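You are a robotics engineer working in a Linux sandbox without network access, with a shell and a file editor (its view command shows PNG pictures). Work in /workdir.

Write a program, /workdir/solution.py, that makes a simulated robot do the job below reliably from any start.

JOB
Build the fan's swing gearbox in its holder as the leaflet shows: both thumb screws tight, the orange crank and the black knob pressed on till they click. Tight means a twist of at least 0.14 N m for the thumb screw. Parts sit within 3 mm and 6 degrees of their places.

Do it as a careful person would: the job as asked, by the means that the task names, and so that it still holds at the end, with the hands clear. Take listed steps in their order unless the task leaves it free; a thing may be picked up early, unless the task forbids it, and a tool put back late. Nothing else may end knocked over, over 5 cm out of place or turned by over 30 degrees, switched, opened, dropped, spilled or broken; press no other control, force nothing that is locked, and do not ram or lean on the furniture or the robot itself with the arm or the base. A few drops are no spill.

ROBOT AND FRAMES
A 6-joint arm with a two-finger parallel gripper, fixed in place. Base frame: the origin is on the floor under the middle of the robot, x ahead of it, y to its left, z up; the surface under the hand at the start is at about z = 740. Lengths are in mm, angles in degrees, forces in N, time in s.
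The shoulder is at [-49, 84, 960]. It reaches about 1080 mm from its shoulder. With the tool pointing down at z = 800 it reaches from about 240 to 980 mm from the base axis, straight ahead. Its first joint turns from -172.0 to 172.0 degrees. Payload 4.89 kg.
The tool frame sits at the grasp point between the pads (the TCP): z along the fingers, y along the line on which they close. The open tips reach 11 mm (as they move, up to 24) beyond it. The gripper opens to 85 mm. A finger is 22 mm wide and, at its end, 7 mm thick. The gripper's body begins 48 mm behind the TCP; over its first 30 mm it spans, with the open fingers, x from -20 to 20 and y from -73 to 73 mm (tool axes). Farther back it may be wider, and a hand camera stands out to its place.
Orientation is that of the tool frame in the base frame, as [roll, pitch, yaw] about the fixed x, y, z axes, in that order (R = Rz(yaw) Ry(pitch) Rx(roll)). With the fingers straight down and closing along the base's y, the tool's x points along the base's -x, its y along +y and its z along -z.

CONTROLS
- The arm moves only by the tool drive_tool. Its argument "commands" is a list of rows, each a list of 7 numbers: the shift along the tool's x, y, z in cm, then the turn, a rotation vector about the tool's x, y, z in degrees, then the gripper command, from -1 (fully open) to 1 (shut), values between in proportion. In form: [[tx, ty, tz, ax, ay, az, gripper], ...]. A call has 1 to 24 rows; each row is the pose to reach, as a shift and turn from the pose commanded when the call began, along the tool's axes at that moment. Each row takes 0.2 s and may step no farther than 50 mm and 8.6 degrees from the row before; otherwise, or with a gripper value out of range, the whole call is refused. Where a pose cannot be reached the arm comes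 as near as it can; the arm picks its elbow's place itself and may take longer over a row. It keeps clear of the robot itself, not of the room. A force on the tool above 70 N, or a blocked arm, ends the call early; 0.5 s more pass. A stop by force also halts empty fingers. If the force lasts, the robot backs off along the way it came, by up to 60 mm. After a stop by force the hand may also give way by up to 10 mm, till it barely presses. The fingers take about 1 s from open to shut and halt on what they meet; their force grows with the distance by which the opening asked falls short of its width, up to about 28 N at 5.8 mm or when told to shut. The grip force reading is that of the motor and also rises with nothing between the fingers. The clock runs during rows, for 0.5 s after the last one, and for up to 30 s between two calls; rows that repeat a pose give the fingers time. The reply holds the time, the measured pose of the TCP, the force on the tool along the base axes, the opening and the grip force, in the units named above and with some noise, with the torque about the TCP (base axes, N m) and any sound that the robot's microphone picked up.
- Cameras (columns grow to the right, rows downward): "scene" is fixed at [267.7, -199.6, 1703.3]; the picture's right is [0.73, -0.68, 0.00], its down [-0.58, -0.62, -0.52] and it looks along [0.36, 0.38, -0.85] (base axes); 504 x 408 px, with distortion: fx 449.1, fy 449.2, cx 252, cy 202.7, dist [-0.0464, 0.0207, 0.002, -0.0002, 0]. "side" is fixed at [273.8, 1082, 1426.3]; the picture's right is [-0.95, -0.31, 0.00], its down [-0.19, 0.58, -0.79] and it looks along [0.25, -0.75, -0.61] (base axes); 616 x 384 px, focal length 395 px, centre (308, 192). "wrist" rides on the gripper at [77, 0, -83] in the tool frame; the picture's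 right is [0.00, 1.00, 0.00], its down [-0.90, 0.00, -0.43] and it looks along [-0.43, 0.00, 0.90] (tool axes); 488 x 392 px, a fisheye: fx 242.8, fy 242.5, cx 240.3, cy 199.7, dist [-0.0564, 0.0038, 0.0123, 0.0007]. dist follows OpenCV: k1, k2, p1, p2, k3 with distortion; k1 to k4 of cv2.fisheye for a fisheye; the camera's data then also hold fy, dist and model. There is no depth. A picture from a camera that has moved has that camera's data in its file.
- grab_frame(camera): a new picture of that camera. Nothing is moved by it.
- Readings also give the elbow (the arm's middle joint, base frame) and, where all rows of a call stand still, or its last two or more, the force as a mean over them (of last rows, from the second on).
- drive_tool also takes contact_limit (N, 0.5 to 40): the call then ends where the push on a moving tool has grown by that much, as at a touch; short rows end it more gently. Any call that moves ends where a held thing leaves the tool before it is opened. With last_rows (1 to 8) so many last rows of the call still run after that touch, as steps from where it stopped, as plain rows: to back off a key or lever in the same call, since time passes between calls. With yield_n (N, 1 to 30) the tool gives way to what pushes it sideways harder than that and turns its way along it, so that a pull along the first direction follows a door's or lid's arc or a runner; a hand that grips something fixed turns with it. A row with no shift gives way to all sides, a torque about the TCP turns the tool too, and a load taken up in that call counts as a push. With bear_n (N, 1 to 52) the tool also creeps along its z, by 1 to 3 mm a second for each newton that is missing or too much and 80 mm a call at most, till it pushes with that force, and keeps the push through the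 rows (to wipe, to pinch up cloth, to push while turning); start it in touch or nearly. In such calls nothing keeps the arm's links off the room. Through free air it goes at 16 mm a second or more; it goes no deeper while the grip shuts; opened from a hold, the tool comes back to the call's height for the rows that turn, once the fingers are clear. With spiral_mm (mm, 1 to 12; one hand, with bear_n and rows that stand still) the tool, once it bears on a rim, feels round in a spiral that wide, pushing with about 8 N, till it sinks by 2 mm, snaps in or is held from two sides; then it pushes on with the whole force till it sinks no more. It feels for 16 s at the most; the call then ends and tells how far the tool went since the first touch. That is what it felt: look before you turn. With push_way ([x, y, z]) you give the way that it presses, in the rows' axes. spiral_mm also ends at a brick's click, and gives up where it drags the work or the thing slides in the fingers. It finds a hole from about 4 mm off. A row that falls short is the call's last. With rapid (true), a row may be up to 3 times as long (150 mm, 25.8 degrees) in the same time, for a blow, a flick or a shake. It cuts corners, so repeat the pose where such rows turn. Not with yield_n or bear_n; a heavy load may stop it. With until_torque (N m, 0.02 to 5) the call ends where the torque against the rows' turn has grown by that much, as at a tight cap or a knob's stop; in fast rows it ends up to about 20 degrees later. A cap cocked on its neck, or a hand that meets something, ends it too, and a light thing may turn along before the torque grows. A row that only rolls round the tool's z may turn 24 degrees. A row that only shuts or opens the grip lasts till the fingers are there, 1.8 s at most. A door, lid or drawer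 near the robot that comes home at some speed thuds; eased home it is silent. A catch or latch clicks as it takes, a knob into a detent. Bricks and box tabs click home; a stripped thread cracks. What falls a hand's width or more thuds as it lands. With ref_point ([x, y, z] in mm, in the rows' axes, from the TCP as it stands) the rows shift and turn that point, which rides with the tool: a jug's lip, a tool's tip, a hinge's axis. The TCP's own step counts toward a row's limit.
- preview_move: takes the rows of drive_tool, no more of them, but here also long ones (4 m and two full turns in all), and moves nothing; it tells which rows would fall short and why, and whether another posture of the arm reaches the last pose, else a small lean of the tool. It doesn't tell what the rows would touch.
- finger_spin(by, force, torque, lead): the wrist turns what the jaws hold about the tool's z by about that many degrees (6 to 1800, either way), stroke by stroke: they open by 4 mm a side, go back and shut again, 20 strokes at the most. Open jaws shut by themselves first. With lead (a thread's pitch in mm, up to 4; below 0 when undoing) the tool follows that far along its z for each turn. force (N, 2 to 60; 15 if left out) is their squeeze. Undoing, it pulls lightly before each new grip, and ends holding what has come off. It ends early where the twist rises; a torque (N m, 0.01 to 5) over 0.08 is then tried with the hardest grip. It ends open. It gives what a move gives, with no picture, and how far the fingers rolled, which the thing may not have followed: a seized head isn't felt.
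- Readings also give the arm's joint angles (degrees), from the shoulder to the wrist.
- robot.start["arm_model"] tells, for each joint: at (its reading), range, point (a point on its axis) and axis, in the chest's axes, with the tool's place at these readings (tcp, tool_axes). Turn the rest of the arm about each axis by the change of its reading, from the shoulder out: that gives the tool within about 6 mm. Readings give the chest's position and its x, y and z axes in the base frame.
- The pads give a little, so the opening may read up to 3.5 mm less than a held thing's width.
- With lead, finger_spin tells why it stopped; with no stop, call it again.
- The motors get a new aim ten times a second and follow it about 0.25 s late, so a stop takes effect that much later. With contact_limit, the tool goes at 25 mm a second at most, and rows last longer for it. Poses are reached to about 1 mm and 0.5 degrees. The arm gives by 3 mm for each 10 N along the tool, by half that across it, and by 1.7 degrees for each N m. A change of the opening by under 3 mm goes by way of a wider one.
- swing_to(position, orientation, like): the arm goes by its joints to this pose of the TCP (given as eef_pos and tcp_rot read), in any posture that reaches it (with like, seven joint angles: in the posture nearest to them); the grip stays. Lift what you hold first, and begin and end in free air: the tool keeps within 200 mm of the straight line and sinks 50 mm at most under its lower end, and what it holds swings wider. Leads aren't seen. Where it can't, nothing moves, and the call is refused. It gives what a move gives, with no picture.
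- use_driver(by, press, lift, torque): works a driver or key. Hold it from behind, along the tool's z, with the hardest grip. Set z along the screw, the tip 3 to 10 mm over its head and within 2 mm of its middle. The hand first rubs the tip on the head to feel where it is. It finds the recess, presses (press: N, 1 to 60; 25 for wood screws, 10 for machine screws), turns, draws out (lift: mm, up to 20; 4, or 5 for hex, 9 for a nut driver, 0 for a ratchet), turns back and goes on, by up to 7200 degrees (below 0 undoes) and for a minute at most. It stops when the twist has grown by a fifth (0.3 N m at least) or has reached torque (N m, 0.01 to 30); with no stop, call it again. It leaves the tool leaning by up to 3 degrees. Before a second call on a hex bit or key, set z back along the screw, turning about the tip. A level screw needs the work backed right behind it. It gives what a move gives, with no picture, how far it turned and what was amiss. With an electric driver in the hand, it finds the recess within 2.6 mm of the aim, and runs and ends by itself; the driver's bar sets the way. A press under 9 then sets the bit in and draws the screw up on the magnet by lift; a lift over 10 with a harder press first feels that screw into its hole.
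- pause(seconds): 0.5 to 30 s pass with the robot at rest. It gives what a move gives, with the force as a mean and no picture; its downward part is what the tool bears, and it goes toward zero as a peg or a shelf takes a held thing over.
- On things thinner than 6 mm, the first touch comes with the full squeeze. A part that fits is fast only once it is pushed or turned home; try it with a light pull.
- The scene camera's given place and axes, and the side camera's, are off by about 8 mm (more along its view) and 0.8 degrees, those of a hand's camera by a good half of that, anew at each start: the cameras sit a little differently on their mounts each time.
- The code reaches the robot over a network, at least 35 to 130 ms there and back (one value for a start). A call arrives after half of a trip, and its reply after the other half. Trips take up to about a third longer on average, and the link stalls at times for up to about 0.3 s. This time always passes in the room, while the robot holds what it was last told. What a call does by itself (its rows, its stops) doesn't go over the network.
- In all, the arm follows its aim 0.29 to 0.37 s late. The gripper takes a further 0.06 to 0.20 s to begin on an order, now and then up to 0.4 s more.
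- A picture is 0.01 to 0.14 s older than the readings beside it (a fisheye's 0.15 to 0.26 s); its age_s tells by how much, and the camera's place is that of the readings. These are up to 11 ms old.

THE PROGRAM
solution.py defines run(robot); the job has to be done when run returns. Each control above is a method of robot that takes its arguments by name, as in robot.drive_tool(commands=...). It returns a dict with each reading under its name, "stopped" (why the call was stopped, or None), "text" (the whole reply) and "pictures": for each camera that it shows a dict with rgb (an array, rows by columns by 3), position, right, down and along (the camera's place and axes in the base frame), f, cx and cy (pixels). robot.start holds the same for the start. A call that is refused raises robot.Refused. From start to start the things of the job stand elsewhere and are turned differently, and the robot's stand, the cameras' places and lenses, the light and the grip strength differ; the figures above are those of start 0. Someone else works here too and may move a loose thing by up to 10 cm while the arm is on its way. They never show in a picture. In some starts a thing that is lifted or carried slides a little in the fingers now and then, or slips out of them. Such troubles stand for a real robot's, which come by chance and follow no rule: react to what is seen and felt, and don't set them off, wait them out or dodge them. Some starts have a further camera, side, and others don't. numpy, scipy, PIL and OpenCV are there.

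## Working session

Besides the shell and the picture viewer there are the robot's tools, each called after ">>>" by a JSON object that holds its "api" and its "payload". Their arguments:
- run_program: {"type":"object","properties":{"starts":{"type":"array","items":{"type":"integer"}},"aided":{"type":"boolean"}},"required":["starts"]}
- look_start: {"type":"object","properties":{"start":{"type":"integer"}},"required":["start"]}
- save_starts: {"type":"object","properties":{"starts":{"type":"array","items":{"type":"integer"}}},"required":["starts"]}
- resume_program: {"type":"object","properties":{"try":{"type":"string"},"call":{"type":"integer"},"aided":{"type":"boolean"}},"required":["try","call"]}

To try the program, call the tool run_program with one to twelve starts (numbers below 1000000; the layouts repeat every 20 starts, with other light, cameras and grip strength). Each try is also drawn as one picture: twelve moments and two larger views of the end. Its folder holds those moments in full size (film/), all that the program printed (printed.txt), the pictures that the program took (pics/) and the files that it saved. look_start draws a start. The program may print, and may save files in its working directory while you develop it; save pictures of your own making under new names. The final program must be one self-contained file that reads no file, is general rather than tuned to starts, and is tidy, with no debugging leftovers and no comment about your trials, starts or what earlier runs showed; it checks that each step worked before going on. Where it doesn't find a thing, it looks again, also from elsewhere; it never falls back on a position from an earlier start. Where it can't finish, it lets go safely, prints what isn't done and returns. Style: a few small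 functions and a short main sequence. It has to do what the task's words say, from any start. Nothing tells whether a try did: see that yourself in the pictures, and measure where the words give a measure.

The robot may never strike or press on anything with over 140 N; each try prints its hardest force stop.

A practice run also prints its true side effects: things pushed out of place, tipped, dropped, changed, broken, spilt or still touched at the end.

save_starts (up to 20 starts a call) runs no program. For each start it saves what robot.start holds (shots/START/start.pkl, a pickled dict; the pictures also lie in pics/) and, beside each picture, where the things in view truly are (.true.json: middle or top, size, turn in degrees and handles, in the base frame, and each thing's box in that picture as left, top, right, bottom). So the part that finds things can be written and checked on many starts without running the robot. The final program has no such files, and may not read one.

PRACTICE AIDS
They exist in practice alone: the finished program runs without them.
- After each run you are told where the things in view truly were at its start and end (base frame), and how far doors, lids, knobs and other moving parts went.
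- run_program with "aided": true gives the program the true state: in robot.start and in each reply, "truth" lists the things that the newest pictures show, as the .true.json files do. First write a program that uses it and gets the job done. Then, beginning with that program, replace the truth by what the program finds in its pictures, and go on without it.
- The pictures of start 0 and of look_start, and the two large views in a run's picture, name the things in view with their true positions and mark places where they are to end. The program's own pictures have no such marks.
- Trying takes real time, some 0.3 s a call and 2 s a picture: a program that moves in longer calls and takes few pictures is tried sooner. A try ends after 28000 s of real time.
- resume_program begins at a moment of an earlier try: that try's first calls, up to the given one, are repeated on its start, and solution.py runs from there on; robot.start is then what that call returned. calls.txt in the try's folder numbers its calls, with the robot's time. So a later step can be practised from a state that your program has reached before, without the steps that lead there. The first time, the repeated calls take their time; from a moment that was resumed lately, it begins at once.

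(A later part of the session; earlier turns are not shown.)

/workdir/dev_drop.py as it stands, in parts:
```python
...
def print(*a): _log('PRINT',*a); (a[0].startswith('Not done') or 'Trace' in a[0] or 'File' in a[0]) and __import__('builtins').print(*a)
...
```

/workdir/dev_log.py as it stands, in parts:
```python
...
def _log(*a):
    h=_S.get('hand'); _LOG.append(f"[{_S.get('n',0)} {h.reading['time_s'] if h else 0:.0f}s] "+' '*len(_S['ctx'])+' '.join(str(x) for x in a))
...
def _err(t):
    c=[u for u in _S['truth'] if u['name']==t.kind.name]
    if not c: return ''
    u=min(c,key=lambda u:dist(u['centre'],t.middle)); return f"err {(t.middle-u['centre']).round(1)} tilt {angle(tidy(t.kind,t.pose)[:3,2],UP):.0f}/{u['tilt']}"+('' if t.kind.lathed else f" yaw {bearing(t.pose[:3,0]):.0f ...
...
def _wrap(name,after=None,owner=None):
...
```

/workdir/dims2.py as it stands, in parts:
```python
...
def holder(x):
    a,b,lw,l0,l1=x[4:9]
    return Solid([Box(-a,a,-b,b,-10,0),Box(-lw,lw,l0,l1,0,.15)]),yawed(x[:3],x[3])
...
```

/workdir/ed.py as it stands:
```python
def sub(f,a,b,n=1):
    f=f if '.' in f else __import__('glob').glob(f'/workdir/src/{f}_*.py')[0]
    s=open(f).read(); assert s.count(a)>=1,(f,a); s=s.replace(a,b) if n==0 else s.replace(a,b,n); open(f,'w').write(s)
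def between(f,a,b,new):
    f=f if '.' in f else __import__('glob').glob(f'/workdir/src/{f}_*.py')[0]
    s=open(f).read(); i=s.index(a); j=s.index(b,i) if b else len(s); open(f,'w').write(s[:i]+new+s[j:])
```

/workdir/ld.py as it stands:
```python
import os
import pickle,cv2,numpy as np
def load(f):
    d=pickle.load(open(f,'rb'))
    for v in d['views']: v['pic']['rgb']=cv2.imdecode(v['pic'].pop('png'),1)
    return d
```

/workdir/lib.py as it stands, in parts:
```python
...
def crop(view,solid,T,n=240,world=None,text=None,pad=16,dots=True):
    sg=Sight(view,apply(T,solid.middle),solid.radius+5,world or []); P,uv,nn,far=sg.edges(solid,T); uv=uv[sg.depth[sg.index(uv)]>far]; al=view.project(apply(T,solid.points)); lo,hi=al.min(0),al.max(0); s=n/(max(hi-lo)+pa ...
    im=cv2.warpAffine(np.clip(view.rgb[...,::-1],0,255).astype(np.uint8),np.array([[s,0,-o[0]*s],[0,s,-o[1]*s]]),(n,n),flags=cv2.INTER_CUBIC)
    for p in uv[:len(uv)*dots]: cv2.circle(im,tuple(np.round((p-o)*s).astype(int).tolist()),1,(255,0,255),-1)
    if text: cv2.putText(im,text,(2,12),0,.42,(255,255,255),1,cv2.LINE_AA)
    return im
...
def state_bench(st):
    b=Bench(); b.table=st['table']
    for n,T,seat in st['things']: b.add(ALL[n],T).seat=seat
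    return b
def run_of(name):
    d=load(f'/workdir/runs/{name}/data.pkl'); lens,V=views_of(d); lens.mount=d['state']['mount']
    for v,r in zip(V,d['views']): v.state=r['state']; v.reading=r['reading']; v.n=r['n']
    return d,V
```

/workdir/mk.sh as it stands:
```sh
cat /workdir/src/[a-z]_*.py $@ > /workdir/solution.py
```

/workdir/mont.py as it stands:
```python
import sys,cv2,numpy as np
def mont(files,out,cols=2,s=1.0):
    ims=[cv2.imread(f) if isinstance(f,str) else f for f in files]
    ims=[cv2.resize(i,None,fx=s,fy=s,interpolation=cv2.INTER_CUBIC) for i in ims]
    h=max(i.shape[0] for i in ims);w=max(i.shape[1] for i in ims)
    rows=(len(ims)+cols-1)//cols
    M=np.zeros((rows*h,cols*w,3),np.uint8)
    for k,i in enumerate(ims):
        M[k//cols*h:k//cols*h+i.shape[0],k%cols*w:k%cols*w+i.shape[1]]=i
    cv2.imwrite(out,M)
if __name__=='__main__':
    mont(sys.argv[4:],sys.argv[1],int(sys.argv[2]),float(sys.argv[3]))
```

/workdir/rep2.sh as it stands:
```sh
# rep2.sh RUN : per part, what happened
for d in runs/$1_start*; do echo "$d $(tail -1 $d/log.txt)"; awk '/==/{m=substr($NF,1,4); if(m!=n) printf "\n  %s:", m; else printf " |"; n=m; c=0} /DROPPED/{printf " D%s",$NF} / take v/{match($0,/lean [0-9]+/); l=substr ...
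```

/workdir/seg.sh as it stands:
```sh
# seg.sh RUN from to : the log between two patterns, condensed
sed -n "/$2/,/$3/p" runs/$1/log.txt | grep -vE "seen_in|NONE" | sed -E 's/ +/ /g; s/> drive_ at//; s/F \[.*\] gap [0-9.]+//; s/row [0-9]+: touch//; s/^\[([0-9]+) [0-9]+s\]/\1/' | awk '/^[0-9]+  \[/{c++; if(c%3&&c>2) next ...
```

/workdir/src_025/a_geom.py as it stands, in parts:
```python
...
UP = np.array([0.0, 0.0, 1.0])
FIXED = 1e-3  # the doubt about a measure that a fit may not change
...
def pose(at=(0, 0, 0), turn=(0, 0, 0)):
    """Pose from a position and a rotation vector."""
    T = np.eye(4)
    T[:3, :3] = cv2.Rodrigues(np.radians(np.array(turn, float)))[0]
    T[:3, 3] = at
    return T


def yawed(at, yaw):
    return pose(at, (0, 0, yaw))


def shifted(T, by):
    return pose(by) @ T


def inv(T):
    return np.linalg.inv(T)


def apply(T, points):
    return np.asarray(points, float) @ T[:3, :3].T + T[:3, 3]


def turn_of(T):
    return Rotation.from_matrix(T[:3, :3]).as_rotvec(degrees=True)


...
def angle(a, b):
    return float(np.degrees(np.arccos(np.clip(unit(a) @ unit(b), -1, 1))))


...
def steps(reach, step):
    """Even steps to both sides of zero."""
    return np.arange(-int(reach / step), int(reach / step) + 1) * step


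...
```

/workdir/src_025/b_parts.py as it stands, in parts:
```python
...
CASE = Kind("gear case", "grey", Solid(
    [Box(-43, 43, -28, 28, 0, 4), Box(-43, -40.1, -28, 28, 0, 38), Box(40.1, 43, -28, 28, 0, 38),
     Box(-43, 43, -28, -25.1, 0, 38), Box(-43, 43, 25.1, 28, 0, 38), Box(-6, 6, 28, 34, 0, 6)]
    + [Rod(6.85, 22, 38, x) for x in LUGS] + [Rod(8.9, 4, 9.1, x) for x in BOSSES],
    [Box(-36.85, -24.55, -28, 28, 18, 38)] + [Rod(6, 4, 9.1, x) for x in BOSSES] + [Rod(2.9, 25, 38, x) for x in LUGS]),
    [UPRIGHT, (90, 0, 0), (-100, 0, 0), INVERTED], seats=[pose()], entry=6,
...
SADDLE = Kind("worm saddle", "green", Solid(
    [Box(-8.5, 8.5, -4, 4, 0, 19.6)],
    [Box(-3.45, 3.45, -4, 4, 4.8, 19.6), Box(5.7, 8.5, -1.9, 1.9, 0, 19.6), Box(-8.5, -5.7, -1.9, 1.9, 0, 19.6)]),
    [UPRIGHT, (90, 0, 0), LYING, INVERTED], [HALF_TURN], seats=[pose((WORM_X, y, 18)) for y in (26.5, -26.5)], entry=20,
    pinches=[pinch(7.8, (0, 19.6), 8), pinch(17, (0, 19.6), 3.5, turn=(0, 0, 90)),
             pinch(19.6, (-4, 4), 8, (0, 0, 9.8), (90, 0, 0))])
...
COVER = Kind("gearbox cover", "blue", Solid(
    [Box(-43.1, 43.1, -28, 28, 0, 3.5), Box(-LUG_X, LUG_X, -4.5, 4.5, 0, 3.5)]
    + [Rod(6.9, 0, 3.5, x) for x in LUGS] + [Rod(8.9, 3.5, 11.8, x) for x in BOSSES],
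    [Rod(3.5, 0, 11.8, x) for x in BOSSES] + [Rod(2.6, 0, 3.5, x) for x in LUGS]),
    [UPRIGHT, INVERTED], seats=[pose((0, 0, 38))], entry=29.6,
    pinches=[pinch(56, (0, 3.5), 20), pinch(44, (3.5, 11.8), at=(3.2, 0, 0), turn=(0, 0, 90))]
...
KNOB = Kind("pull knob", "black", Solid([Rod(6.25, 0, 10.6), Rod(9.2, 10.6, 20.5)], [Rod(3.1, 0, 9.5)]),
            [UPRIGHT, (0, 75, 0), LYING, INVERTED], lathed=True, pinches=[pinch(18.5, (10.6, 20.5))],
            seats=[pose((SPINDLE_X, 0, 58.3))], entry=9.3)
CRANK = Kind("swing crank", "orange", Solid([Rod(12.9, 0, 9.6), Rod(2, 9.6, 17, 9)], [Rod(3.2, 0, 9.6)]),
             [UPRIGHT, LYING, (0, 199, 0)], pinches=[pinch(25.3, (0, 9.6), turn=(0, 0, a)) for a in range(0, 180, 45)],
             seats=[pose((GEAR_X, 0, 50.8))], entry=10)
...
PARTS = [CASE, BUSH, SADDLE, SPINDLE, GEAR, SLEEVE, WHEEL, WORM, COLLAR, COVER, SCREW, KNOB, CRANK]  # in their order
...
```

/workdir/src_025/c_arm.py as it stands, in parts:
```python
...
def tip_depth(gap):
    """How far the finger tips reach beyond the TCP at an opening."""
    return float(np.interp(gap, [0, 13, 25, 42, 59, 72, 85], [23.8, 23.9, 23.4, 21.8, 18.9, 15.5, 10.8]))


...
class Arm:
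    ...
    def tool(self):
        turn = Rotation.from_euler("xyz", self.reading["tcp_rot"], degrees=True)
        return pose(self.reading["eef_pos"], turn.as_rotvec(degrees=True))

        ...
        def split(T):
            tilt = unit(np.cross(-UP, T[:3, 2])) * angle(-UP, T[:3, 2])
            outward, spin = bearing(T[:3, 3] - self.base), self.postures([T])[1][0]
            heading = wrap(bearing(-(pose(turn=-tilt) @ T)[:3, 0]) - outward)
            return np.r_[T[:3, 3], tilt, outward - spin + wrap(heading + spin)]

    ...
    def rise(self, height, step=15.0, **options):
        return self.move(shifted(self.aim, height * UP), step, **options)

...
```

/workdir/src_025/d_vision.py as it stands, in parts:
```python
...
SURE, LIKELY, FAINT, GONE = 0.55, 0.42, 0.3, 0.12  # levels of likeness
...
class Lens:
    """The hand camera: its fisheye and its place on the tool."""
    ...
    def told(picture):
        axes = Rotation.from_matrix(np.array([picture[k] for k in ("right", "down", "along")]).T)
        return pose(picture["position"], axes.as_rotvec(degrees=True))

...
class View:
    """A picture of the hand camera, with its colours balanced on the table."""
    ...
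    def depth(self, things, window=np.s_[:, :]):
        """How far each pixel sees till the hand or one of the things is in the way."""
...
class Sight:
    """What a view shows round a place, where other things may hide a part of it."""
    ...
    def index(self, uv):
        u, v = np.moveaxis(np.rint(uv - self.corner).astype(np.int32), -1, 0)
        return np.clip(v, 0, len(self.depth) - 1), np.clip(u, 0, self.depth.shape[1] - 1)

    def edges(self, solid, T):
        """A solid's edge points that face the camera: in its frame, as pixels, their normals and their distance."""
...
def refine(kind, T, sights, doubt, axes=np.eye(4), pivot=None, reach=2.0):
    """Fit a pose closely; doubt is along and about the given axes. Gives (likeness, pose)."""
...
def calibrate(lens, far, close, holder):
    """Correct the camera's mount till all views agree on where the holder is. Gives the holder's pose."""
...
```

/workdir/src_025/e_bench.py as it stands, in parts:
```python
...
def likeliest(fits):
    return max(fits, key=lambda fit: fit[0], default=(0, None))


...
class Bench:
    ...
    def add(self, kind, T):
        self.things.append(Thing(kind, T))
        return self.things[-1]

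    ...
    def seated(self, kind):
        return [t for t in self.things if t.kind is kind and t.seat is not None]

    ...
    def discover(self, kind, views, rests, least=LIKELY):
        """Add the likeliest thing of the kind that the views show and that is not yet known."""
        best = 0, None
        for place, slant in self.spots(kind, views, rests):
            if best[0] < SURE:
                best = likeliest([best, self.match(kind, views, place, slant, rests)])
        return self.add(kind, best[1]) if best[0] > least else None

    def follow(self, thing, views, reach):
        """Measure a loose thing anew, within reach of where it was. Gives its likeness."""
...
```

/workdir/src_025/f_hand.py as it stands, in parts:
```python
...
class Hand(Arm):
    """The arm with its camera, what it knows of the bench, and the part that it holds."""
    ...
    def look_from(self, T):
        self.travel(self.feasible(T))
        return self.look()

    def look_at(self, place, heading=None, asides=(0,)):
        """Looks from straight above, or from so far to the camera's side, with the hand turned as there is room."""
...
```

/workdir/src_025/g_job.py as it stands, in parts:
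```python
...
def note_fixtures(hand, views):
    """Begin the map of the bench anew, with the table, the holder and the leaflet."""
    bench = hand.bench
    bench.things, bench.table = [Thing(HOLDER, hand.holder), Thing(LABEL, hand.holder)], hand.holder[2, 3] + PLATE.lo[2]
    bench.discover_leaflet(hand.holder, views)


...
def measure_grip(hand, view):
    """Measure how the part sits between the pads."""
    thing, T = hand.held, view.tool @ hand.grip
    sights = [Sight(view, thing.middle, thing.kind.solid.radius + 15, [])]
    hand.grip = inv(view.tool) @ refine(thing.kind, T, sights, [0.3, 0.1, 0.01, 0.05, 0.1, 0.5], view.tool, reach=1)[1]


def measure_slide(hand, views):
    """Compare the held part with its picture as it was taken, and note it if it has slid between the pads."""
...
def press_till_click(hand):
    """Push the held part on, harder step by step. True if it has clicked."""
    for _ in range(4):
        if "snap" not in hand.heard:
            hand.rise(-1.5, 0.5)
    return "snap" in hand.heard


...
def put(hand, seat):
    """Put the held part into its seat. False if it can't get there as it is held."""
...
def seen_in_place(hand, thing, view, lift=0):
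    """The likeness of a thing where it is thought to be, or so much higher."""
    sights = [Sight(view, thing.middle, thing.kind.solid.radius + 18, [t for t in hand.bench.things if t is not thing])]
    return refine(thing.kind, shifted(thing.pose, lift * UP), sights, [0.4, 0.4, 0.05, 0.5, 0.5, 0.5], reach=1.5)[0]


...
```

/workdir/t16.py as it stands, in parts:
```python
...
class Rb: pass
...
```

```bash
cd /workdir && export OMP_NUM_THREADS=1 OPENBLAS_NUM_THREADS=1 && cat > t33.py <<'E'
# rebuild start 205 of run 025 from its pictures
from t16 import *
import json
r=Rb(); r.start=pickle.load(open('shots/205/start.pkl','rb')); h=Hand(r); m0=h.lens.mount.copy()
F=sorted(glob.glob('runs/025_start205/pics/*_wrist.png'),key=lambda f:int(f.split('/')[-1].split('_')[0]))
def view(k,gap):
    p=json.load(open(F[k][:-3]+'json')); p['rgb']=cv2.imread(F[k])[...,::-1].copy()
    return View(h.lens,p,(Lens.told(p)@inv(m0))[:3,3],gap)
V=[view(k,85) for k in range(4,20)]
h.holder=calibrate(h.lens,V[:-6],V[-6:],yawed((361,644,750),-45)); note_fixtures(h,V[2:-6]); b=h.bench
for k in PARTS[:PARTS.index(COVER)]:
    for s in k.seats: b.add(k,h.holder@s).seat=s
W=[view(103,24),view(104,24),view(105,54)]; th=b.discover(COVER,W[:2],COVER.rests); print(h.holder[:3,3],b.follow(th,W,3),th.middle)
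h.as_taken=view(106,44); h.held,h.grip,h.width=th,inv(h.as_taken.tool)@th.pose,44; g0=h.grip
U=[view(107,44),view(108,44)]; th.pose=U[1].tool@h.grip
t=time.time(); measure_slide(h,U); print('slide',(h.grip-g0)[:3,3],turn_of(h.grip@inv(g0)),time.time()-t)
measure_grip(h,U[1]); print('grip',(h.grip-g0)[:3,3],turn_of(h.grip@inv(g0)))
ims=[crop(U[1],COVER.solid,U[1].tool@h.grip,400)]
h.held=None; th.pose=h.holder@COVER.seats[0]; th.seat=COVER.seats[0]; v=view(109,50); T=th.pose
for a in (0,-3,-6,-9,3,6):
    th.pose=T@yawed((0,0,0),a); print(a,[round(seen_in_place(h,th,v,l),2) for l in (0,4.5,7,10)])
ims.append(crop(v,COVER.solid,T,400)); mont(ims,'v/a.png',2)
E
python t33.py; for f in runs/02[0-4]_start*/log.txt; do awk '/==/{n=$NF} /seen_in_place/&&/lift 0/{l=$(NF-2)} /seen_in_place/&&/lift 4.5/{print n,l}' $f; done | sort -k1,1 -k2,2n | awk '{a[$1]=a[$1]" "$2} END{for(k in a){n=split(a[k],v," "); print k,n,v[1],v[2],v[3],v[int(n/4)],v[int(n/2)],v[n]}}'
```

```text
[359.5  643.51 750.26] 0.7785516900679651 [  0.22 598.7  746.16]
slide [0. 0. 0.] [ 0. -0.  0.] 0.18710756301879883
grip [0.33 0.02 0.  ] [-0.   -0.    0.03]
0 [0.35, 0.37, 0.39, 0.36]
-3 [0.48, 0.45, 0.38, 0.38]
-6 [0.73, 0.52, 0.41, 0.34]
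-9 [0.73, 0.44, 0.4, 0.39]
3 [0.32, 0.4, 0.34, 0.32]
6 [0.32, 0.37, 0.36, 0.31]
spindle 33 0.06 0.07 0.23 0.27 0.30 0.47
wheel 30 0.39 0.48 0.52 0.56 0.58 0.69
shaft 30 0.34 0.36 0.36 0.38 0.41 0.47
gear 30 0.27 0.29 0.29 0.32 0.43 0.64
bush 66 0.48 0.49 0.51 0.59 0.62 0.73
saddle 65 0.24 0.26 0.27 0.31 0.35 0.61
knob 27 0.44 0.45 0.46 0.47 0.52 0.75
crank 26 0.53 0.55 0.57 0.59 0.61 0.72
case 34 0.30 0.63 0.65 0.70 0.72 0.76
screw 111 0.18 0.57 0.59 0.66 0.71 0.89
cover 29 0.60 0.69 0.70 0.73 0.75 0.80
sleeve 30 0.16 0.17 0.20 0.20 0.22 0.47
collar 29 0.51 0.55 0.55 0.58 0.60 0.64
```

```bash
cd /workdir && python - <<'E'
import glob,cv2
from mont import mont
F=sorted(glob.glob('runs/025_start205/pics/*_wrist.png'),key=lambda f:int(f.split('/')[-1].split('_')[0]))
mont([cv2.putText(cv2.imread(F[k])[20:330,90:400].copy(),str(k),(4,16),0,.6,(255,255,255),2) for k in range(149,159)],'v/a.png',5,1.0)
E
```

```text
(no output)
```

View /workdir/v/a.png

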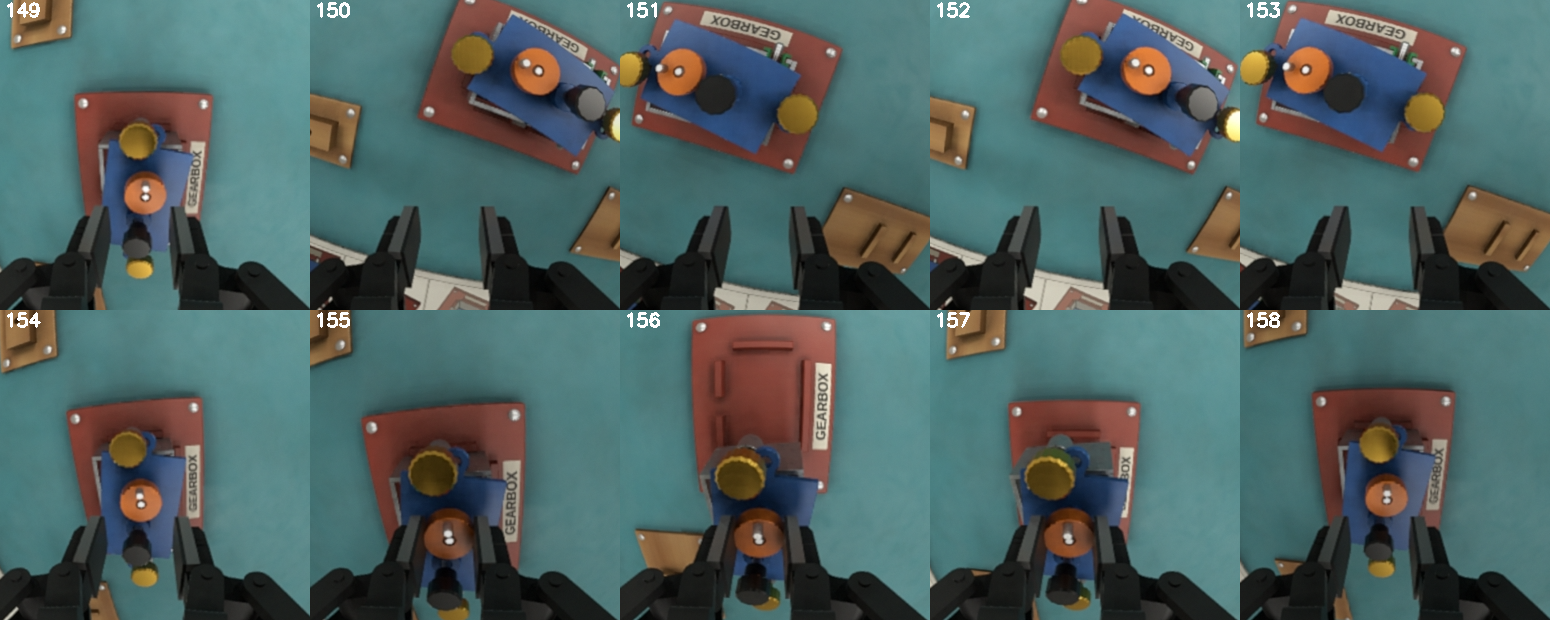

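```bash
cd /workdir && export OMP_NUM_THREADS=1 OPENBLAS_NUM_THREADS=1 && PYTHONPATH=. python - <<'E'
from ed import sub, between
between('g','def measure_slide','    pixels = first.project','''def measure_slide(hand, views):
    """Compare the held part with its picture as it was taken, and note it if it has slid or turned between the pads."""
    kind, first = hand.held.kind, hand.as_taken
    sight = Sight(first, apply(first.tool @ hand.grip, kind.solid.middle), kind.solid.radius + 15, [])
    P, uv, normals, far = sight.edges(kind.solid, first.tool @ hand.grip)
    shown, pads = sight.depth[sight.index(uv)] > far, np.array([0, 0, tip_depth(hand.width) - 4])
    turns = [(0, swing, 0) for swing in steps(18, 3)] + [(0, 0, roll) for roll in steps(20, 1) if kind is COVER]
    grips = [hand.grip] + [pose(pads - way * first.tool[2, :3], turn) @ pose(-pads) @ hand.grip
                           for way in np.arange(0, 12.1, 0.5) for turn in turns]
''')
between('g','def seen_in_place','def in_the_way','''def seen_in_place(hand, thing, view, lift=0, skew=0):
    """The likeness of a thing where it is thought to be, or so much higher, or so far askew."""
    sights = [Sight(view, thing.middle, thing.kind.solid.radius + 18, [t for t in hand.bench.things if t is not thing])]
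    T = yawed(thing.middle + lift * UP, skew) @ pose(-thing.middle) @ thing.pose
    return refine(thing.kind, T, sights, [0.4, 0.4, 0.05, 0.5, 0.5, 0.5], reach=1.5)[0]


def is_seated(hand, thing):
    """Look whether a part is there in its seat, right down and square; in doubt, look again from above."""
    def shown(view):
        rival = max(seen_in_place(hand, thing, view, *fault) for fault in faults)
        return seen_in_place(hand, thing, view) > max(GONE if blends_in else FAINT, rival - 0.2)

    blends_in = thing.kind.colour == CASE.colour or thing.kind is SADDLE
    faults = [(lift, 0) for lift in (4.5, 7, 10)] + [(0, skew) for skew in (-12, -8, -4, 4, 8, 12) if thing.kind is COVER]
    return shown(hand.look_from(hand.aim)) or all(map(shown, hand.look_at(thing.middle, asides=(-45, 45))))


''')
sub('g','''    if not blocker and put(hand, seat) and not is_seated(hand, thing):''','''    if not blocker and put(hand, seat) and not clicked_on(hand, thing) and not is_seated(hand, thing):''')
sub('g','''        if height <= down or "snap" in hand.heard:''','''        if height <= down or clicked_on(hand, hand.held):''')
between('g','def press_till_click','def set_down','''def press_till_click(hand):
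    """Push the held part on, harder step by step. True if it has clicked."""
    for _ in range(4):
        if not clicked_on(hand, hand.held):
            hand.rise(-1.5, 0.5)
    return clicked_on(hand, hand.held)


''')
sub('g','def wriggle(hand):','''def clicked_on(hand, thing):
    return thing.kind in PRESSED and "snap" in hand.heard


def wriggle(hand):''')
sub('g','thing.kind in (KNOB, CRANK) and','thing.kind in PRESSED and')
sub('b','  # in their order\n','  # in their order\nPRESSED = [KNOB, CRANK]\n')
E
sh mk.sh; python t33.py | head -3; grep -h "snap" runs/02[0-4]*/log.txt | awk '{print $8,$9}' | sed 's/\..*//' | sort | uniq -c | head; grep -h "SLID" runs/02[0-4]*/log.txt
cat > t34.py <<'E'
# cover: slide estimate and seat check, on logged runs
from lib import *
import sys,types
def go(name):
    try: d,V=run_of(name)
    except Exception: return ''
    o=name
    for i,v in enumerate(V):
        if v.tag==('gearbox cover','take') and i+2<len(V) and V[i+1].tag==V[i+2].tag==('gearbox cover','put'):
            st=V[i+1].state; b=state_bench(st); h=types.SimpleNamespace(bench=b,held=b.things[st['held']],grip=st['grip'],width=st['width'],as_taken=v); t=time.time(); measure_slide(h,V[i+1:i+3]); o+=f" slide {h.grip is not st['grip']} {time.time()-t:.1f}s"
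        if v.tag==('gearbox cover','is_seated'):
            h=types.SimpleNamespace(bench=state_bench(v.state)); o+=' | '+' '.join('%.2f'%seen_in_place(h,h.bench.seated(COVER)[0],v,0,a) for a in (-12,-8,-4,0,4,8,12))
    return o
import multiprocessing as mp
print('\n'.join(mp.Pool(2).map(go,[f[5:] for a in sys.argv[1:] for f in sorted(glob.glob(f'runs/{a}*'))],1)))
E
python t34.py 023 024
```

```text
[359.5  643.51 750.26] 0.7785516900679651 [  0.22 598.7  746.16]
slide [-0.3   0.08  0.  ] [-0. -0.  6.] 0.7072334289550781
grip [-0.37  0.33 -0.  ] [-0.01 -0.03  6.3 ]
     26 50
      3 57
     23 58
      1 60
[562 1210s]   SLID [0. 0. 5.] [-0. -0. -0.]
023_start61 slide False 0.9s | 0.31 0.31 0.55 0.70 0.51 0.32 0.33
023_start62 slide False 0.7s | 0.32 0.33 0.35 0.70 0.68 0.30 0.27
023_start63
023_start64 slide False 0.8s | 0.33 0.33 0.50 0.78 0.44 0.31 0.29
023_start66 slide False 0.7s | 0.28 0.30 0.49 0.77 0.48 0.30 0.28
023_start74 slide False 0.8s | 0.32 0.35 0.59 0.72 0.44 0.33 0.30
024_start63 slide False 0.7s | 0.31 0.27 0.37 0.76 0.52 0.30 0.33
024_start65 slide False 0.7s | 0.32 0.32 0.66 0.72 0.68 0.32 0.31
024_start67 slide False 0.7s | 0.31 0.31 0.38 0.75 0.51 0.28 0.30
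024_start68 slide False 0.8s | 0.30 0.31 0.45 0.77 0.56 0.31 0.30
024_start69 slide False 0.8s | 0.32 0.29 0.46 0.75 0.53 0.31 0.31
024_start70 slide False 0.7s | 0.30 0.33 0.66 0.75 0.73 0.33 0.31
024_start71 slide False 0.7s | 0.32 0.34 0.41 0.75 0.50 0.33 0.31
024_start82 slide False 0.6s | 0.30 0.29 0.40 0.69 0.37 0.32 0.30
```

```bash
cd /workdir && export OMP_NUM_THREADS=1 OPENBLAS_NUM_THREADS=1 && PYTHONPATH=. python - <<'E'
from ed import sub, between
between('g','def seen_in_place','def in_the_way','''def sight_of(hand, thing, view):
    return Sight(view, thing.middle, thing.kind.solid.radius + 18, [t for t in hand.bench.things if t is not thing])


def seen_in_place(hand, thing, view, lift=0):
    """The likeness of a thing where it is thought to be, or so much higher."""
    sights, doubt = [sight_of(hand, thing, view)], [0.4, 0.4, 0.05, 0.5, 0.5, 0.5]
    return refine(thing.kind, shifted(thing.pose, lift * UP), sights, doubt, reach=1.5)[0]


def skew_of(hand, thing, view):
    """By how much an upright thing is turned from the way it is thought to lie."""
    sights, doubt = [sight_of(hand, thing, view)], [1, 1, FIXED, FIXED, FIXED, 3]
    T = likeliest(refine(thing.kind, thing.pose @ yawed((0, 0, 0), yaw), sights, doubt) for yaw in steps(12, 3))[1]
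    return angle(T[:3, 0], thing.pose[:3, 0])


def is_seated(hand, thing):
    """Look whether a part is there in its seat, right down and square; in doubt, look again from above."""
    def shown(view):
        down, *higher = [seen_in_place(hand, thing, view, lift) for lift in (0, 4.5, 7, 10)]
        square = thing.kind is not COVER or skew_of(hand, thing, view) < 2
        return square and down > max(GONE if blends_in else FAINT, max(higher) - 0.2)

    blends_in = thing.kind.colour == CASE.colour or thing.kind is SADDLE
    return shown(hand.look_from(hand.aim)) or all(map(shown, hand.look_at(thing.middle, asides=(-45, 45))))


''')
sub('t34.py',"""' '.join('%.2f'%seen_in_place(h,h.bench.seated(COVER)[0],v,0,a) for a in (-12,-8,-4,0,4,8,12))""","""'%.2f'%skew_of(h,h.bench.seated(COVER)[0],v)""")
sub('t33.py',"for a in (0,-3","print('skew',skew_of(h,th,v))\nfor a in (0,-3")
E
python t33.py | sed -n 4p; python t34.py 020 021 022 023 024 | awk '{printf "%s:%s ", $3, $NF}'
```

```text
skew 6.420989397454171
False:0.01 False:0.26 False:0.03 False:0.10 False:0.01 False:0.05 False:0.11 False:0.15 False:0.10 False:0.12 False:0.19 False:0.12 :021_start52 False:0.10 :022_start54 :022_start55 :022_start56 False:0.36 False:0.01 False:0.17 False:0.17 False:0.52 :023_start63 False:0.31 False:0.06 False:0.28 False:0.31 False:0.01 False:0.09 False:0.09 False:0.29 False:0.01 False:0.07 False:0.07 
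```

```bash
cd /workdir && sed -i 's/skew_of(hand, thing, view) < 2$/skew_of(hand, thing, view) < 1.5/' src/g_job.py && cat >> dev_log.py <<'E'
_wrap('skew_of',lambda r,h,t,v:f'{r:.2f} '+_err(t))
E
cat > dev_skew.py <<'E'

# fault injection: put the cover on askew, once
_mg=measure_grip; _once=[]
def measure_grip(h,v):
    _mg(h,v)
    if h.held.kind is COVER and not _once:
        a=float(np.random.default_rng().choice([-7,-4,4,7])); _once.append(a); _log('SKEWED',a); h.grip=h.grip@yawed((3.2,0,0),a)@pose((-3.2,0,0))
E
sh mk.sh dev_log.py dev_skew.py
```

```text
(no output)
```

>>> {"api": "run_program", "payload": {"starts": [205,45,68,71], "aided": true}}

```text
start 205: the program ran to its end; ended at 1244 s after 556 calls; force stops 0; side effects: none; picture: runs/027_start205/film.png
truly, at the start (base frame, mm): gear case middle [171.0, 556.0, 759.0], turned 42.0 degrees; brass bush middle [499.0, 547.0, 746.0], turned -82.0 degrees; brass bush middle [431.0, 573.0, 746.0], turned -32.0 degrees; worm saddle middle [249.0, 608.0, 750.0], turned 4.0 degrees; worm saddle middle [95.0, 863.0, 750.0], turned 96.0 degrees; large gear middle [204.0, 664.0, 767.0], turned -122.0 degrees; clutch spindle middle [580.0, 551.0, 780.0], turned -45.0 degrees; worm wheel middle [446.0, 532.0, 743.0], turned 52.0 degrees; clutch collar middle [722.0, 496.0, 743.0], turned -97.0 degrees; gear sleeve middle [512.0, 364.0, 747.0], turned -91.0 degrees; worm shaft middle [155.0, 920.0, 756.0], turned -45.0 degrees; gearbox cover middle [1.0, 599.0, 746.0], turned -40.0 degrees; thumb screw middle [671.0, 538.0, 755.0], turned 59.0 degrees; thumb screw middle [333.0, 391.0, 755.0], turned 87.0 degrees; pull knob middle [390.0, 800.0, 751.0], turned 108.0 degrees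; swing crank middle [436.0, 753.0, 749.0], turned -146.0 degrees
truly, at the end (base frame, mm): gear case middle [363.0, 646.0, 769.0], turned -45.0 degrees; brass bush middle [354.0, 651.0, 760.0], turned -78.0 degrees; brass bush middle [373.0, 632.0, 760.0], turned -39.0 degrees; worm saddle middle [320.0, 646.0, 778.0], turned 135.0 degrees; worm saddle middle [358.0, 684.0, 778.0], turned 135.0 degrees; large gear middle [373.0, 632.0, 783.0], turned -88.0 degrees; clutch spindle middle [354.0, 651.0, 787.0], turned -45.0 degrees; worm wheel middle [354.0, 651.0, 776.0], turned 103.0 degrees; clutch collar middle [354.0, 651.0, 783.0], turned -128.0 degrees; gear sleeve middle [373.0, 632.0, 779.0], turned -130.0 degrees; worm shaft middle [339.0, 664.0, 776.0], turned -45.0 degrees; gearbox cover middle [361.0, 644.0, 794.0], turned -45.0 degrees; thumb screw middle [325.0, 680.0, 794.0], turned 137.0 degrees; thumb screw middle [397.0, 608.0, 794.0], turned 44.0 degrees; pull knob middle [354.0, 651.0, 819.0], turned 104.0 degrees; swing crank middle [373.0, 632.0, 809.0], turned -45.0 degrees
Trying to fit the large gear: the fingers didn't close on it.
Trying to fit the large gear: it slipped out of the fingers.
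Trying to fit the large gear: it slipped out of the fingers.
slid gearbox cover
Trying to fit the gearbox cover: it doesn't sit in its place.

start 45: the program ran to its end; ended at 1147 s after 519 calls; force stops 0; side effects: none; picture: runs/027_start45/film.png
truly, at the start (base frame, mm): gear case middle [171.0, 556.0, 759.0], turned 42.0 degrees; brass bush middle [499.0, 547.0, 746.0], turned -82.0 degrees; brass bush middle [431.0, 573.0, 746.0], turned -32.0 degrees; worm saddle middle [249.0, 608.0, 750.0], turned 4.0 degrees; worm saddle middle [95.0, 863.0, 750.0], turned 96.0 degrees; large gear middle [204.0, 664.0, 767.0], turned -122.0 degrees; clutch spindle middle [580.0, 551.0, 780.0], turned -45.0 degrees; worm wheel middle [446.0, 532.0, 743.0], turned 52.0 degrees; clutch collar middle [722.0, 496.0, 743.0], turned -97.0 degrees; gear sleeve middle [512.0, 364.0, 747.0], turned -91.0 degrees; worm shaft middle [155.0, 920.0, 756.0], turned -45.0 degrees; gearbox cover middle [1.0, 599.0, 746.0], turned -40.0 degrees; thumb screw middle [671.0, 538.0, 755.0], turned 59.0 degrees; thumb screw middle [333.0, 391.0, 755.0], turned 87.0 degrees; pull knob middle [390.0, 800.0, 751.0], turned 108.0 degrees; swing crank middle [436.0, 753.0, 749.0], turned -146.0 degrees
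truly, at the end (base frame, mm): gear case middle [363.0, 646.0, 769.0], turned -44.0 degrees; worm saddle middle [320.0, 646.0, 778.0], turned 136.0 degrees; worm saddle middle [357.0, 684.0, 778.0], turned 136.0 degrees; large gear middle [372.0, 632.0, 783.0], turned -104.0 degrees; clutch spindle middle [354.0, 651.0, 787.0], turned -45.0 degrees; worm wheel middle [354.0, 651.0, 776.0], turned 107.0 degrees; worm shaft middle [339.0, 665.0, 776.0], turned -45.0 degrees; gearbox cover middle [361.0, 644.0, 794.0], turned -44.0 degrees; thumb screw middle [324.0, 679.0, 794.0], turned 166.0 degrees; thumb screw middle [397.0, 608.0, 794.0], turned 66.0 degrees; pull knob middle [354.0, 651.0, 819.0], turned 105.0 degrees; swing crank middle [372.0, 632.0, 809.0], turned -44.0 degrees; leaflet middle [593.0, 856.0, 873.0], turned -42.0 degrees
Trying to fit the worm shaft: it slipped out of the fingers.
Trying to fit the gearbox cover: it doesn't sit in its place.

start 68: the program ran to its end; ended at 1176 s after 526 calls; force stops 0; side effects: none; picture: runs/027_start68/film.png
truly, at the start (base frame, mm): gear case middle [143.0, 591.0, 759.0], turned 9.0 degrees; brass bush middle [184.0, 687.0, 746.0], turned 116.0 degrees; brass bush middle [492.0, 513.0, 746.0], turned -166.0 degrees; worm saddle middle [128.0, 727.0, 750.0], turned -57.0 degrees; worm saddle middle [356.0, 865.0, 750.0], turned 106.0 degrees; large gear middle [506.0, 343.0, 767.0], turned -87.0 degrees; clutch spindle middle [580.0, 481.0, 780.0], turned -45.0 degrees; worm wheel middle [277.0, 295.0, 743.0], turned 32.0 degrees; clutch collar middle [242.0, 642.0, 743.0], turned 54.0 degrees; gear sleeve middle [298.0, 511.0, 747.0], turned -67.0 degrees; worm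 shaft middle [155.0, 849.0, 756.0], turned -45.0 degrees; gearbox cover middle [407.0, 662.0, 752.0], turned 93.0 degrees; thumb screw middle [570.0, 531.0, 760.0], turned 120.0 degrees; thumb screw middle [504.0, 442.0, 755.0], turned 22.0 degrees; pull knob middle [446.0, 750.0, 751.0], turned -50.0 degrees; swing crank middle [423.0, 406.0, 749.0], turned 110.0 degrees
truly, at the end (base frame, mm): gear case middle [363.0, 575.0, 769.0], turned -45.0 degrees; worm saddle middle [320.0, 576.0, 778.0], turned -45.0 degrees; large gear middle [372.0, 561.0, 783.0], turned -101.0 degrees; worm wheel middle [354.0, 580.0, 776.0], turned -9.0 degrees; worm shaft middle [339.0, 594.0, 776.0], turned -45.0 degrees; gearbox cover middle [361.0, 573.0, 794.0], turned -45.0 degrees; thumb screw middle [324.0, 609.0, 794.0], turned -20.0 degrees; thumb screw middle [397.0, 537.0, 794.0], turned -12.0 degrees; pull knob middle [354.0, 580.0, 819.0], turned -58.0 degrees; swing crank middle [372.0, 561.0, 809.0], turned -44.0 degrees; leaflet middle [596.0, 821.0, 873.0], turned -41.0 degrees
Trying to fit the gearbox cover: it doesn't sit in its place.
Trying to fit the thumb screw: it slipped out of the fingers.
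Trying to fit the thumb screw: it slipped out of the fingers.

start 71: the program ran to its end; ended at 1124 s after 520 calls; force stops 0; side effects: none; picture: runs/027_start71/film.png
truly, at the start (base frame, mm): gear case middle [891.0, 611.0, 759.0], turned 144.0 degrees; brass bush middle [682.0, 348.0, 746.0], turned -139.0 degrees; brass bush middle [581.0, 504.0, 746.0], turned 22.0 degrees; worm saddle middle [638.0, 85.0, 750.0], turned -83.0 degrees; worm saddle middle [499.0, 306.0, 750.0], turned 169.0 degrees; large gear middle [706.0, 254.0, 777.0], turned -29.0 degrees; clutch spindle middle [800.0, -20.0, 780.0], turned -90.0 degrees; worm wheel middle [706.0, -170.0, 743.0], turned -150.0 degrees; clutch collar middle [798.0, 115.0, 743.0], turned 140.0 degrees; gear sleeve middle [798.0, 294.0, 747.0], turned 112.0 degrees; worm shaft middle [760.0, 541.0, 756.0], turned -90.0 degrees; gearbox cover middle [673.0, 654.0, 746.0], turned 166.0 degrees; thumb screw middle [893.0, -78.0, 755.0], turned -17.0 degrees; thumb screw middle [608.0, 15.0, 755.0], turned -45.0 degrees; pull knob middle [621.0, 234.0, 751.0], turned 155.0 degrees; swing crank middle [504.0, 58.0, 749.0], turned -81.0 degrees
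truly, at the end (base frame, mm): gear case middle [713.0, 200.0, 769.0], turned -90.0 degrees; brass bush middle [710.0, 210.0, 760.0], turned 24.0 degrees; worm saddle middle [683.0, 230.0, 778.0], turned 90.0 degrees; worm saddle middle [736.0, 231.0, 778.0], turned -90.0 degrees; large gear middle [710.0, 183.0, 783.0], turned -12.0 degrees; clutch spindle middle [710.0, 210.0, 787.0], turned -95.0 degrees; worm wheel middle [710.0, 210.0, 776.0], turned 177.0 degrees; clutch collar middle [711.0, 210.0, 783.0], turned 180.0 degrees; gear sleeve middle [711.0, 184.0, 779.0], turned 129.0 degrees; worm shaft middle [710.0, 231.0, 776.0], turned -90.0 degrees; gearbox cover middle [710.0, 200.0, 794.0], turned -90.0 degrees; thumb screw middle [710.0, 251.0, 794.0], turned -55.0 degrees; thumb screw middle [710.0, 149.0, 794.0], turned -84.0 degrees; pull knob middle [710.0, 210.0, 819.0], turned 148.0 degrees; swing crank middle [710.0, 183.0, 809.0], turned -91.0 degrees; leaflet middle [1011.0, 234.0, 873.0], turned -89.0 degrees
Trying to fit the gearbox cover: it doesn't sit in its place.
```

```bash
cd /workdir; sh rep2.sh 026; for s in 205 45 68 71; do sh seg.sh 026_start$s "== gearbox cover" "== thumb" | grep -vE "choose_end|follow"; echo; done
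```

```text
runs/026_start* 




tail: cannot open 'runs/026_start*/log.txt' for reading: No such file or directory
awk: fatal: cannot open file `runs/026_start*/log.txt' for reading: No such file or directory
sed: can't read runs/026_start205/log.txt: No such file or directory
sed: can't read runs/026_start45/log.txt: No such file or directory
sed: can't read runs/026_start68/log.txt: No such file or directory
sed: can't read runs/026_start71/log.txt: No such file or directory
```

```bash
cd /workdir && sh rep2.sh 027; for s in 205 45 ; do sh seg.sh 027_start$s "== gearbox cover" "== thumb" | grep -vE "choose_end|follow"; echo; done; grep -hE "SKEW|skew_of" runs/027_start{68,71}/log.txt
```

```text
runs/027_start205 [556 1244s] cpu 248.127541306
  case: T0/0@0 ok(t1)  bush: T0/1@0 ok(t1) | T0/0@0 ok(t1)  sadd: T0/0@0 ok(t1) | T0/0@0 ok(t1)  spin: T0/0@0 ok(t1)  gear: <take the fingers didn't close on it> | T33/32@18 | T113/112@27 | | T0/0@0 ok(t1)  slee: T0/0@0 ok(t2)  whee: T0/0@0 ok(t1)  shaf: T90/15@15 ok(t1)  coll: T0/0@0 ok(t2)  cove: T0/0@0 SLID False(t6) <install it doesn't sit in its place> | T0/0@0 ok(t1)  scre: T0/1@0 ok(t3) | T180/180@30 | sd T90/90@45 ok(t2) ok(t2) ok(t2)  knob: T0/0@0  cran: T0/0@0
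runs/027_start45 [519 1148s] cpu 196.98961327
  case: T0/0@0 ok(t1)  bush: T0/0@0 ok(t1) | T0/0@0 ok(t1)  sadd: T0/0@0 ok(t1) | T0/0@0 ok(t1)  spin: T0/0@0 ok(t1)  gear: T0/0@0 ok(t1)  slee: T0/0@0 ok(t2)  whee: T0/0@0 ok(t1)  shaf: T90/15@15 | T90/11@0 ok(t1)  coll: T0/0@0 ok(t2)  cove: T0/0@0 False(t1) <install it doesn't sit in its place> | T0/0@0 ok(t1)  scre: T0/0@0 ok(t3) | T180/180@30 | sd T90/90@45 ok(t2) ok(t2) ok(t2)  knob: T0/0@0  cran: T0/0@0
runs/027_start68 [526 1176s] cpu 218.162747537
  case: T0/0@0 ok(t3)  bush: T0/0@0 ok(t3) | T0/1@0 ok(t3)  sadd: T0/0@0 ok(t1) | T0/0@0 ok(t1)  spin: T0/0@0 ok(t1)  gear: T0/0@0 ok(t1)  slee: T0/0@0 ok(t2)  whee: T0/0@0 ok(t1)  shaf: T90/15@0 ok(t1)  coll: T0/0@0 ok(t2)  cove: T6/6@6 False(t4) <install it doesn't sit in its place> | T0/0@0 ok(t1)  scre: T0/0@0 | T0/0@0 ok(t1) | T180/180@45 | | T66/66@36 ok(t1) ok(t1) ok(t1)  knob: T0/0@0  cran: T0/0@0
runs/027_start71 [520 1124s] cpu 173.954639331
  case: T0/0@0 | sd T0/0@30 ok(t2)  bush: T0/1@0 ok(t1) | T0/1@0 ok(t1)  sadd: T0/0@0 ok(t1) | T0/0@0 ok(t1)  spin: T0/0@0 ok(t1)  gear: T0/0@0 ok(t1)  slee: T0/0@0 ok(t2)  whee: T0/0@0 ok(t1)  shaf: T90/15@0 ok(t1)  coll: T0/0@0 ok(t2)  cove: T0/0@0 False(t13) <install it doesn't sit in its place> | T0/0@0 ok(t1)  scre: T0/1@0 ok(t1) | T0/0@0 ok(t1) ok(t1) ok(t1)  knob: T0/0@0  cran: T0/0@0
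326 == gearbox cover
336 take v118 w 44 gap 44.4 gf 28.2 lean 0 tip [3.2 0.8 5.7] err [ 0.7 -0.3 0. ] tilt 0/0 yaw -40/-40 
341 SLID [-0.2 0. 0. ] [0. 0. 3.]
341 measure_grip v120 None mid [ 0.19 3.2 21.28] err [ 0.2 0.1 -0.9] tilt 0/0 yaw -48/-48 
341 SKEWED 7.0
344  [-0.56 -0.03 60.41] err [ 0.3 -0.1 -0.6] tilt 0/0 yaw -45/-52  
345  [-0.9 0.8 60.39] err [-0.4 -0.3 -0.6] tilt 0/0 yaw -45/-52  
346  [-0.88 1.39 60.49] err [ 0.1 0.1 -0.5] tilt 0/0 yaw -45/-52  
351  [-1.22 0.28 37.6 ] err [ 0.1 -0.4 -0.4] tilt 0/0 yaw -45/-52  
351 lower v120 True drop 0.0 
355 skew_of v121 7.27 err [ 0.8 -1.5 0. ] tilt 0/0 yaw -45/-52 
359 skew_of v123 7.24 err [ 0.8 -1.5 0. ] tilt 0/0 yaw -45/-52 
359 is_seated v123 False err [ 0.8 -1.5 0. ] tilt 0/0 yaw -45/-52 
359 TROUBLE install it doesn't sit in its place gap 44.4
359 == gearbox cover
369 take v127 w 44 gap 44.3 gf 28.3 lean 0 tip [3.2 0.3 4.9] err [-0.1 -0.2 0.3] tilt 0/0 yaw -52/-52 
373 measure_grip v129 None mid [ 0.1 3.19 20.48] err [ 0.1 -0.1 0.2] tilt 0/0 yaw -45/-45 
376  [-0.36 -0.13 38.5 ] err [ 0.3 -0.3 0.5] tilt 0/0 yaw -45/-45  
376 lower v129 True drop 0.0 
380 skew_of v130 0.23 err [ 0.7 -0.5 0. ] tilt 0/0 yaw -45/-45 
380 is_seated v130 True err [ 0.7 -0.5 0. ] tilt 0/0 yaw -45/-45 
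380 == thumb screw

296 == gearbox cover
306 take v107 w 44 gap 44.2 gf 43.0 lean 0 tip [ 3.2 -0.2 5.2] err [-0.6 -0.2 0.1] tilt 0/0 yaw -40/-40 
311 measure_grip v109 None mid [-0.73 3.32 20.71] err [ 0. 0. -0.] tilt 0/0 yaw -45/-45 
311 SKEWED 4.0
314  [-0.81 0.38 38.19] err [-0.3 0.3 0.3] tilt 0/0 yaw -45/-49  
314 lower v109 True drop 0.0 
318 skew_of v110 3.69 err [-0. -0.6 0.1] tilt 0/0 yaw -45/-49 
322 skew_of v112 3.47 err [-0. -0.6 0.1] tilt 0/0 yaw -45/-49 
322 is_seated v112 False err [-0. -0.6 0.1] tilt 0/0 yaw -45/-49 
322 TROUBLE install it doesn't sit in its place gap 44.2
322 == gearbox cover
332 take v116 w 44 gap 44.5 gf 43.3 lean 0 tip [3.2 0.1 5.7] err [-0.4 0.4 0.2] tilt 0/0 yaw -48/-48 
336 measure_grip v118 None mid [ 0.05 3.3 21.24] err [ 0.2 0.5 -0. ] tilt 0/0 yaw -45/-45 
339  [-0.44 0.73 38.37] err [-0. 0. 0.5] tilt 0/0 yaw -45/-45  
339 lower v118 True drop 0.0 
343 skew_of v119 0.06 err [-0.2 0.2 0.1] tilt 0/0 yaw -45/-45 
343 is_seated v119 True err [-0.2 0.2 0.1] tilt 0/0 yaw -45/-45 
343 == thumb screw

[297 595s]   SKEWED 7.0
[309 617s]   skew_of v102 6.99 err [-0.1 -0.4 -0.2] tilt 0/0 yaw -45/-52 
[313 623s]   skew_of v104 7.01 err [-0.1 -0.4 -0.2] tilt 0/0 yaw -45/-52 
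[334 666s]   skew_of v111 0.28 err [ 0.1 -0.4 -0.2] tilt 0/0 yaw -45/-45 
[309 620s]   SKEWED -7.0
[336 666s]   skew_of v106 7.11 err [ 0.9 -1.7 -0.1] tilt 0/0 yaw -90/-83 
[340 672s]   skew_of v108 7.08 err [ 0.9 -1.7 -0.1] tilt 0/0 yaw -90/-83 
[361 715s]   skew_of v115 0.30 err [-0.3  0.1 -0.1] tilt 0/0 yaw -90/-90 
```

```bash
cd /workdir && sh mk.sh && awk 'length>120{print FILENAME":"FNR": "$0}' solution.py; grep -cE "pickle|truth|_log" solution.py; wc -l solution.py
```

```text
0
1461 solution.py
```

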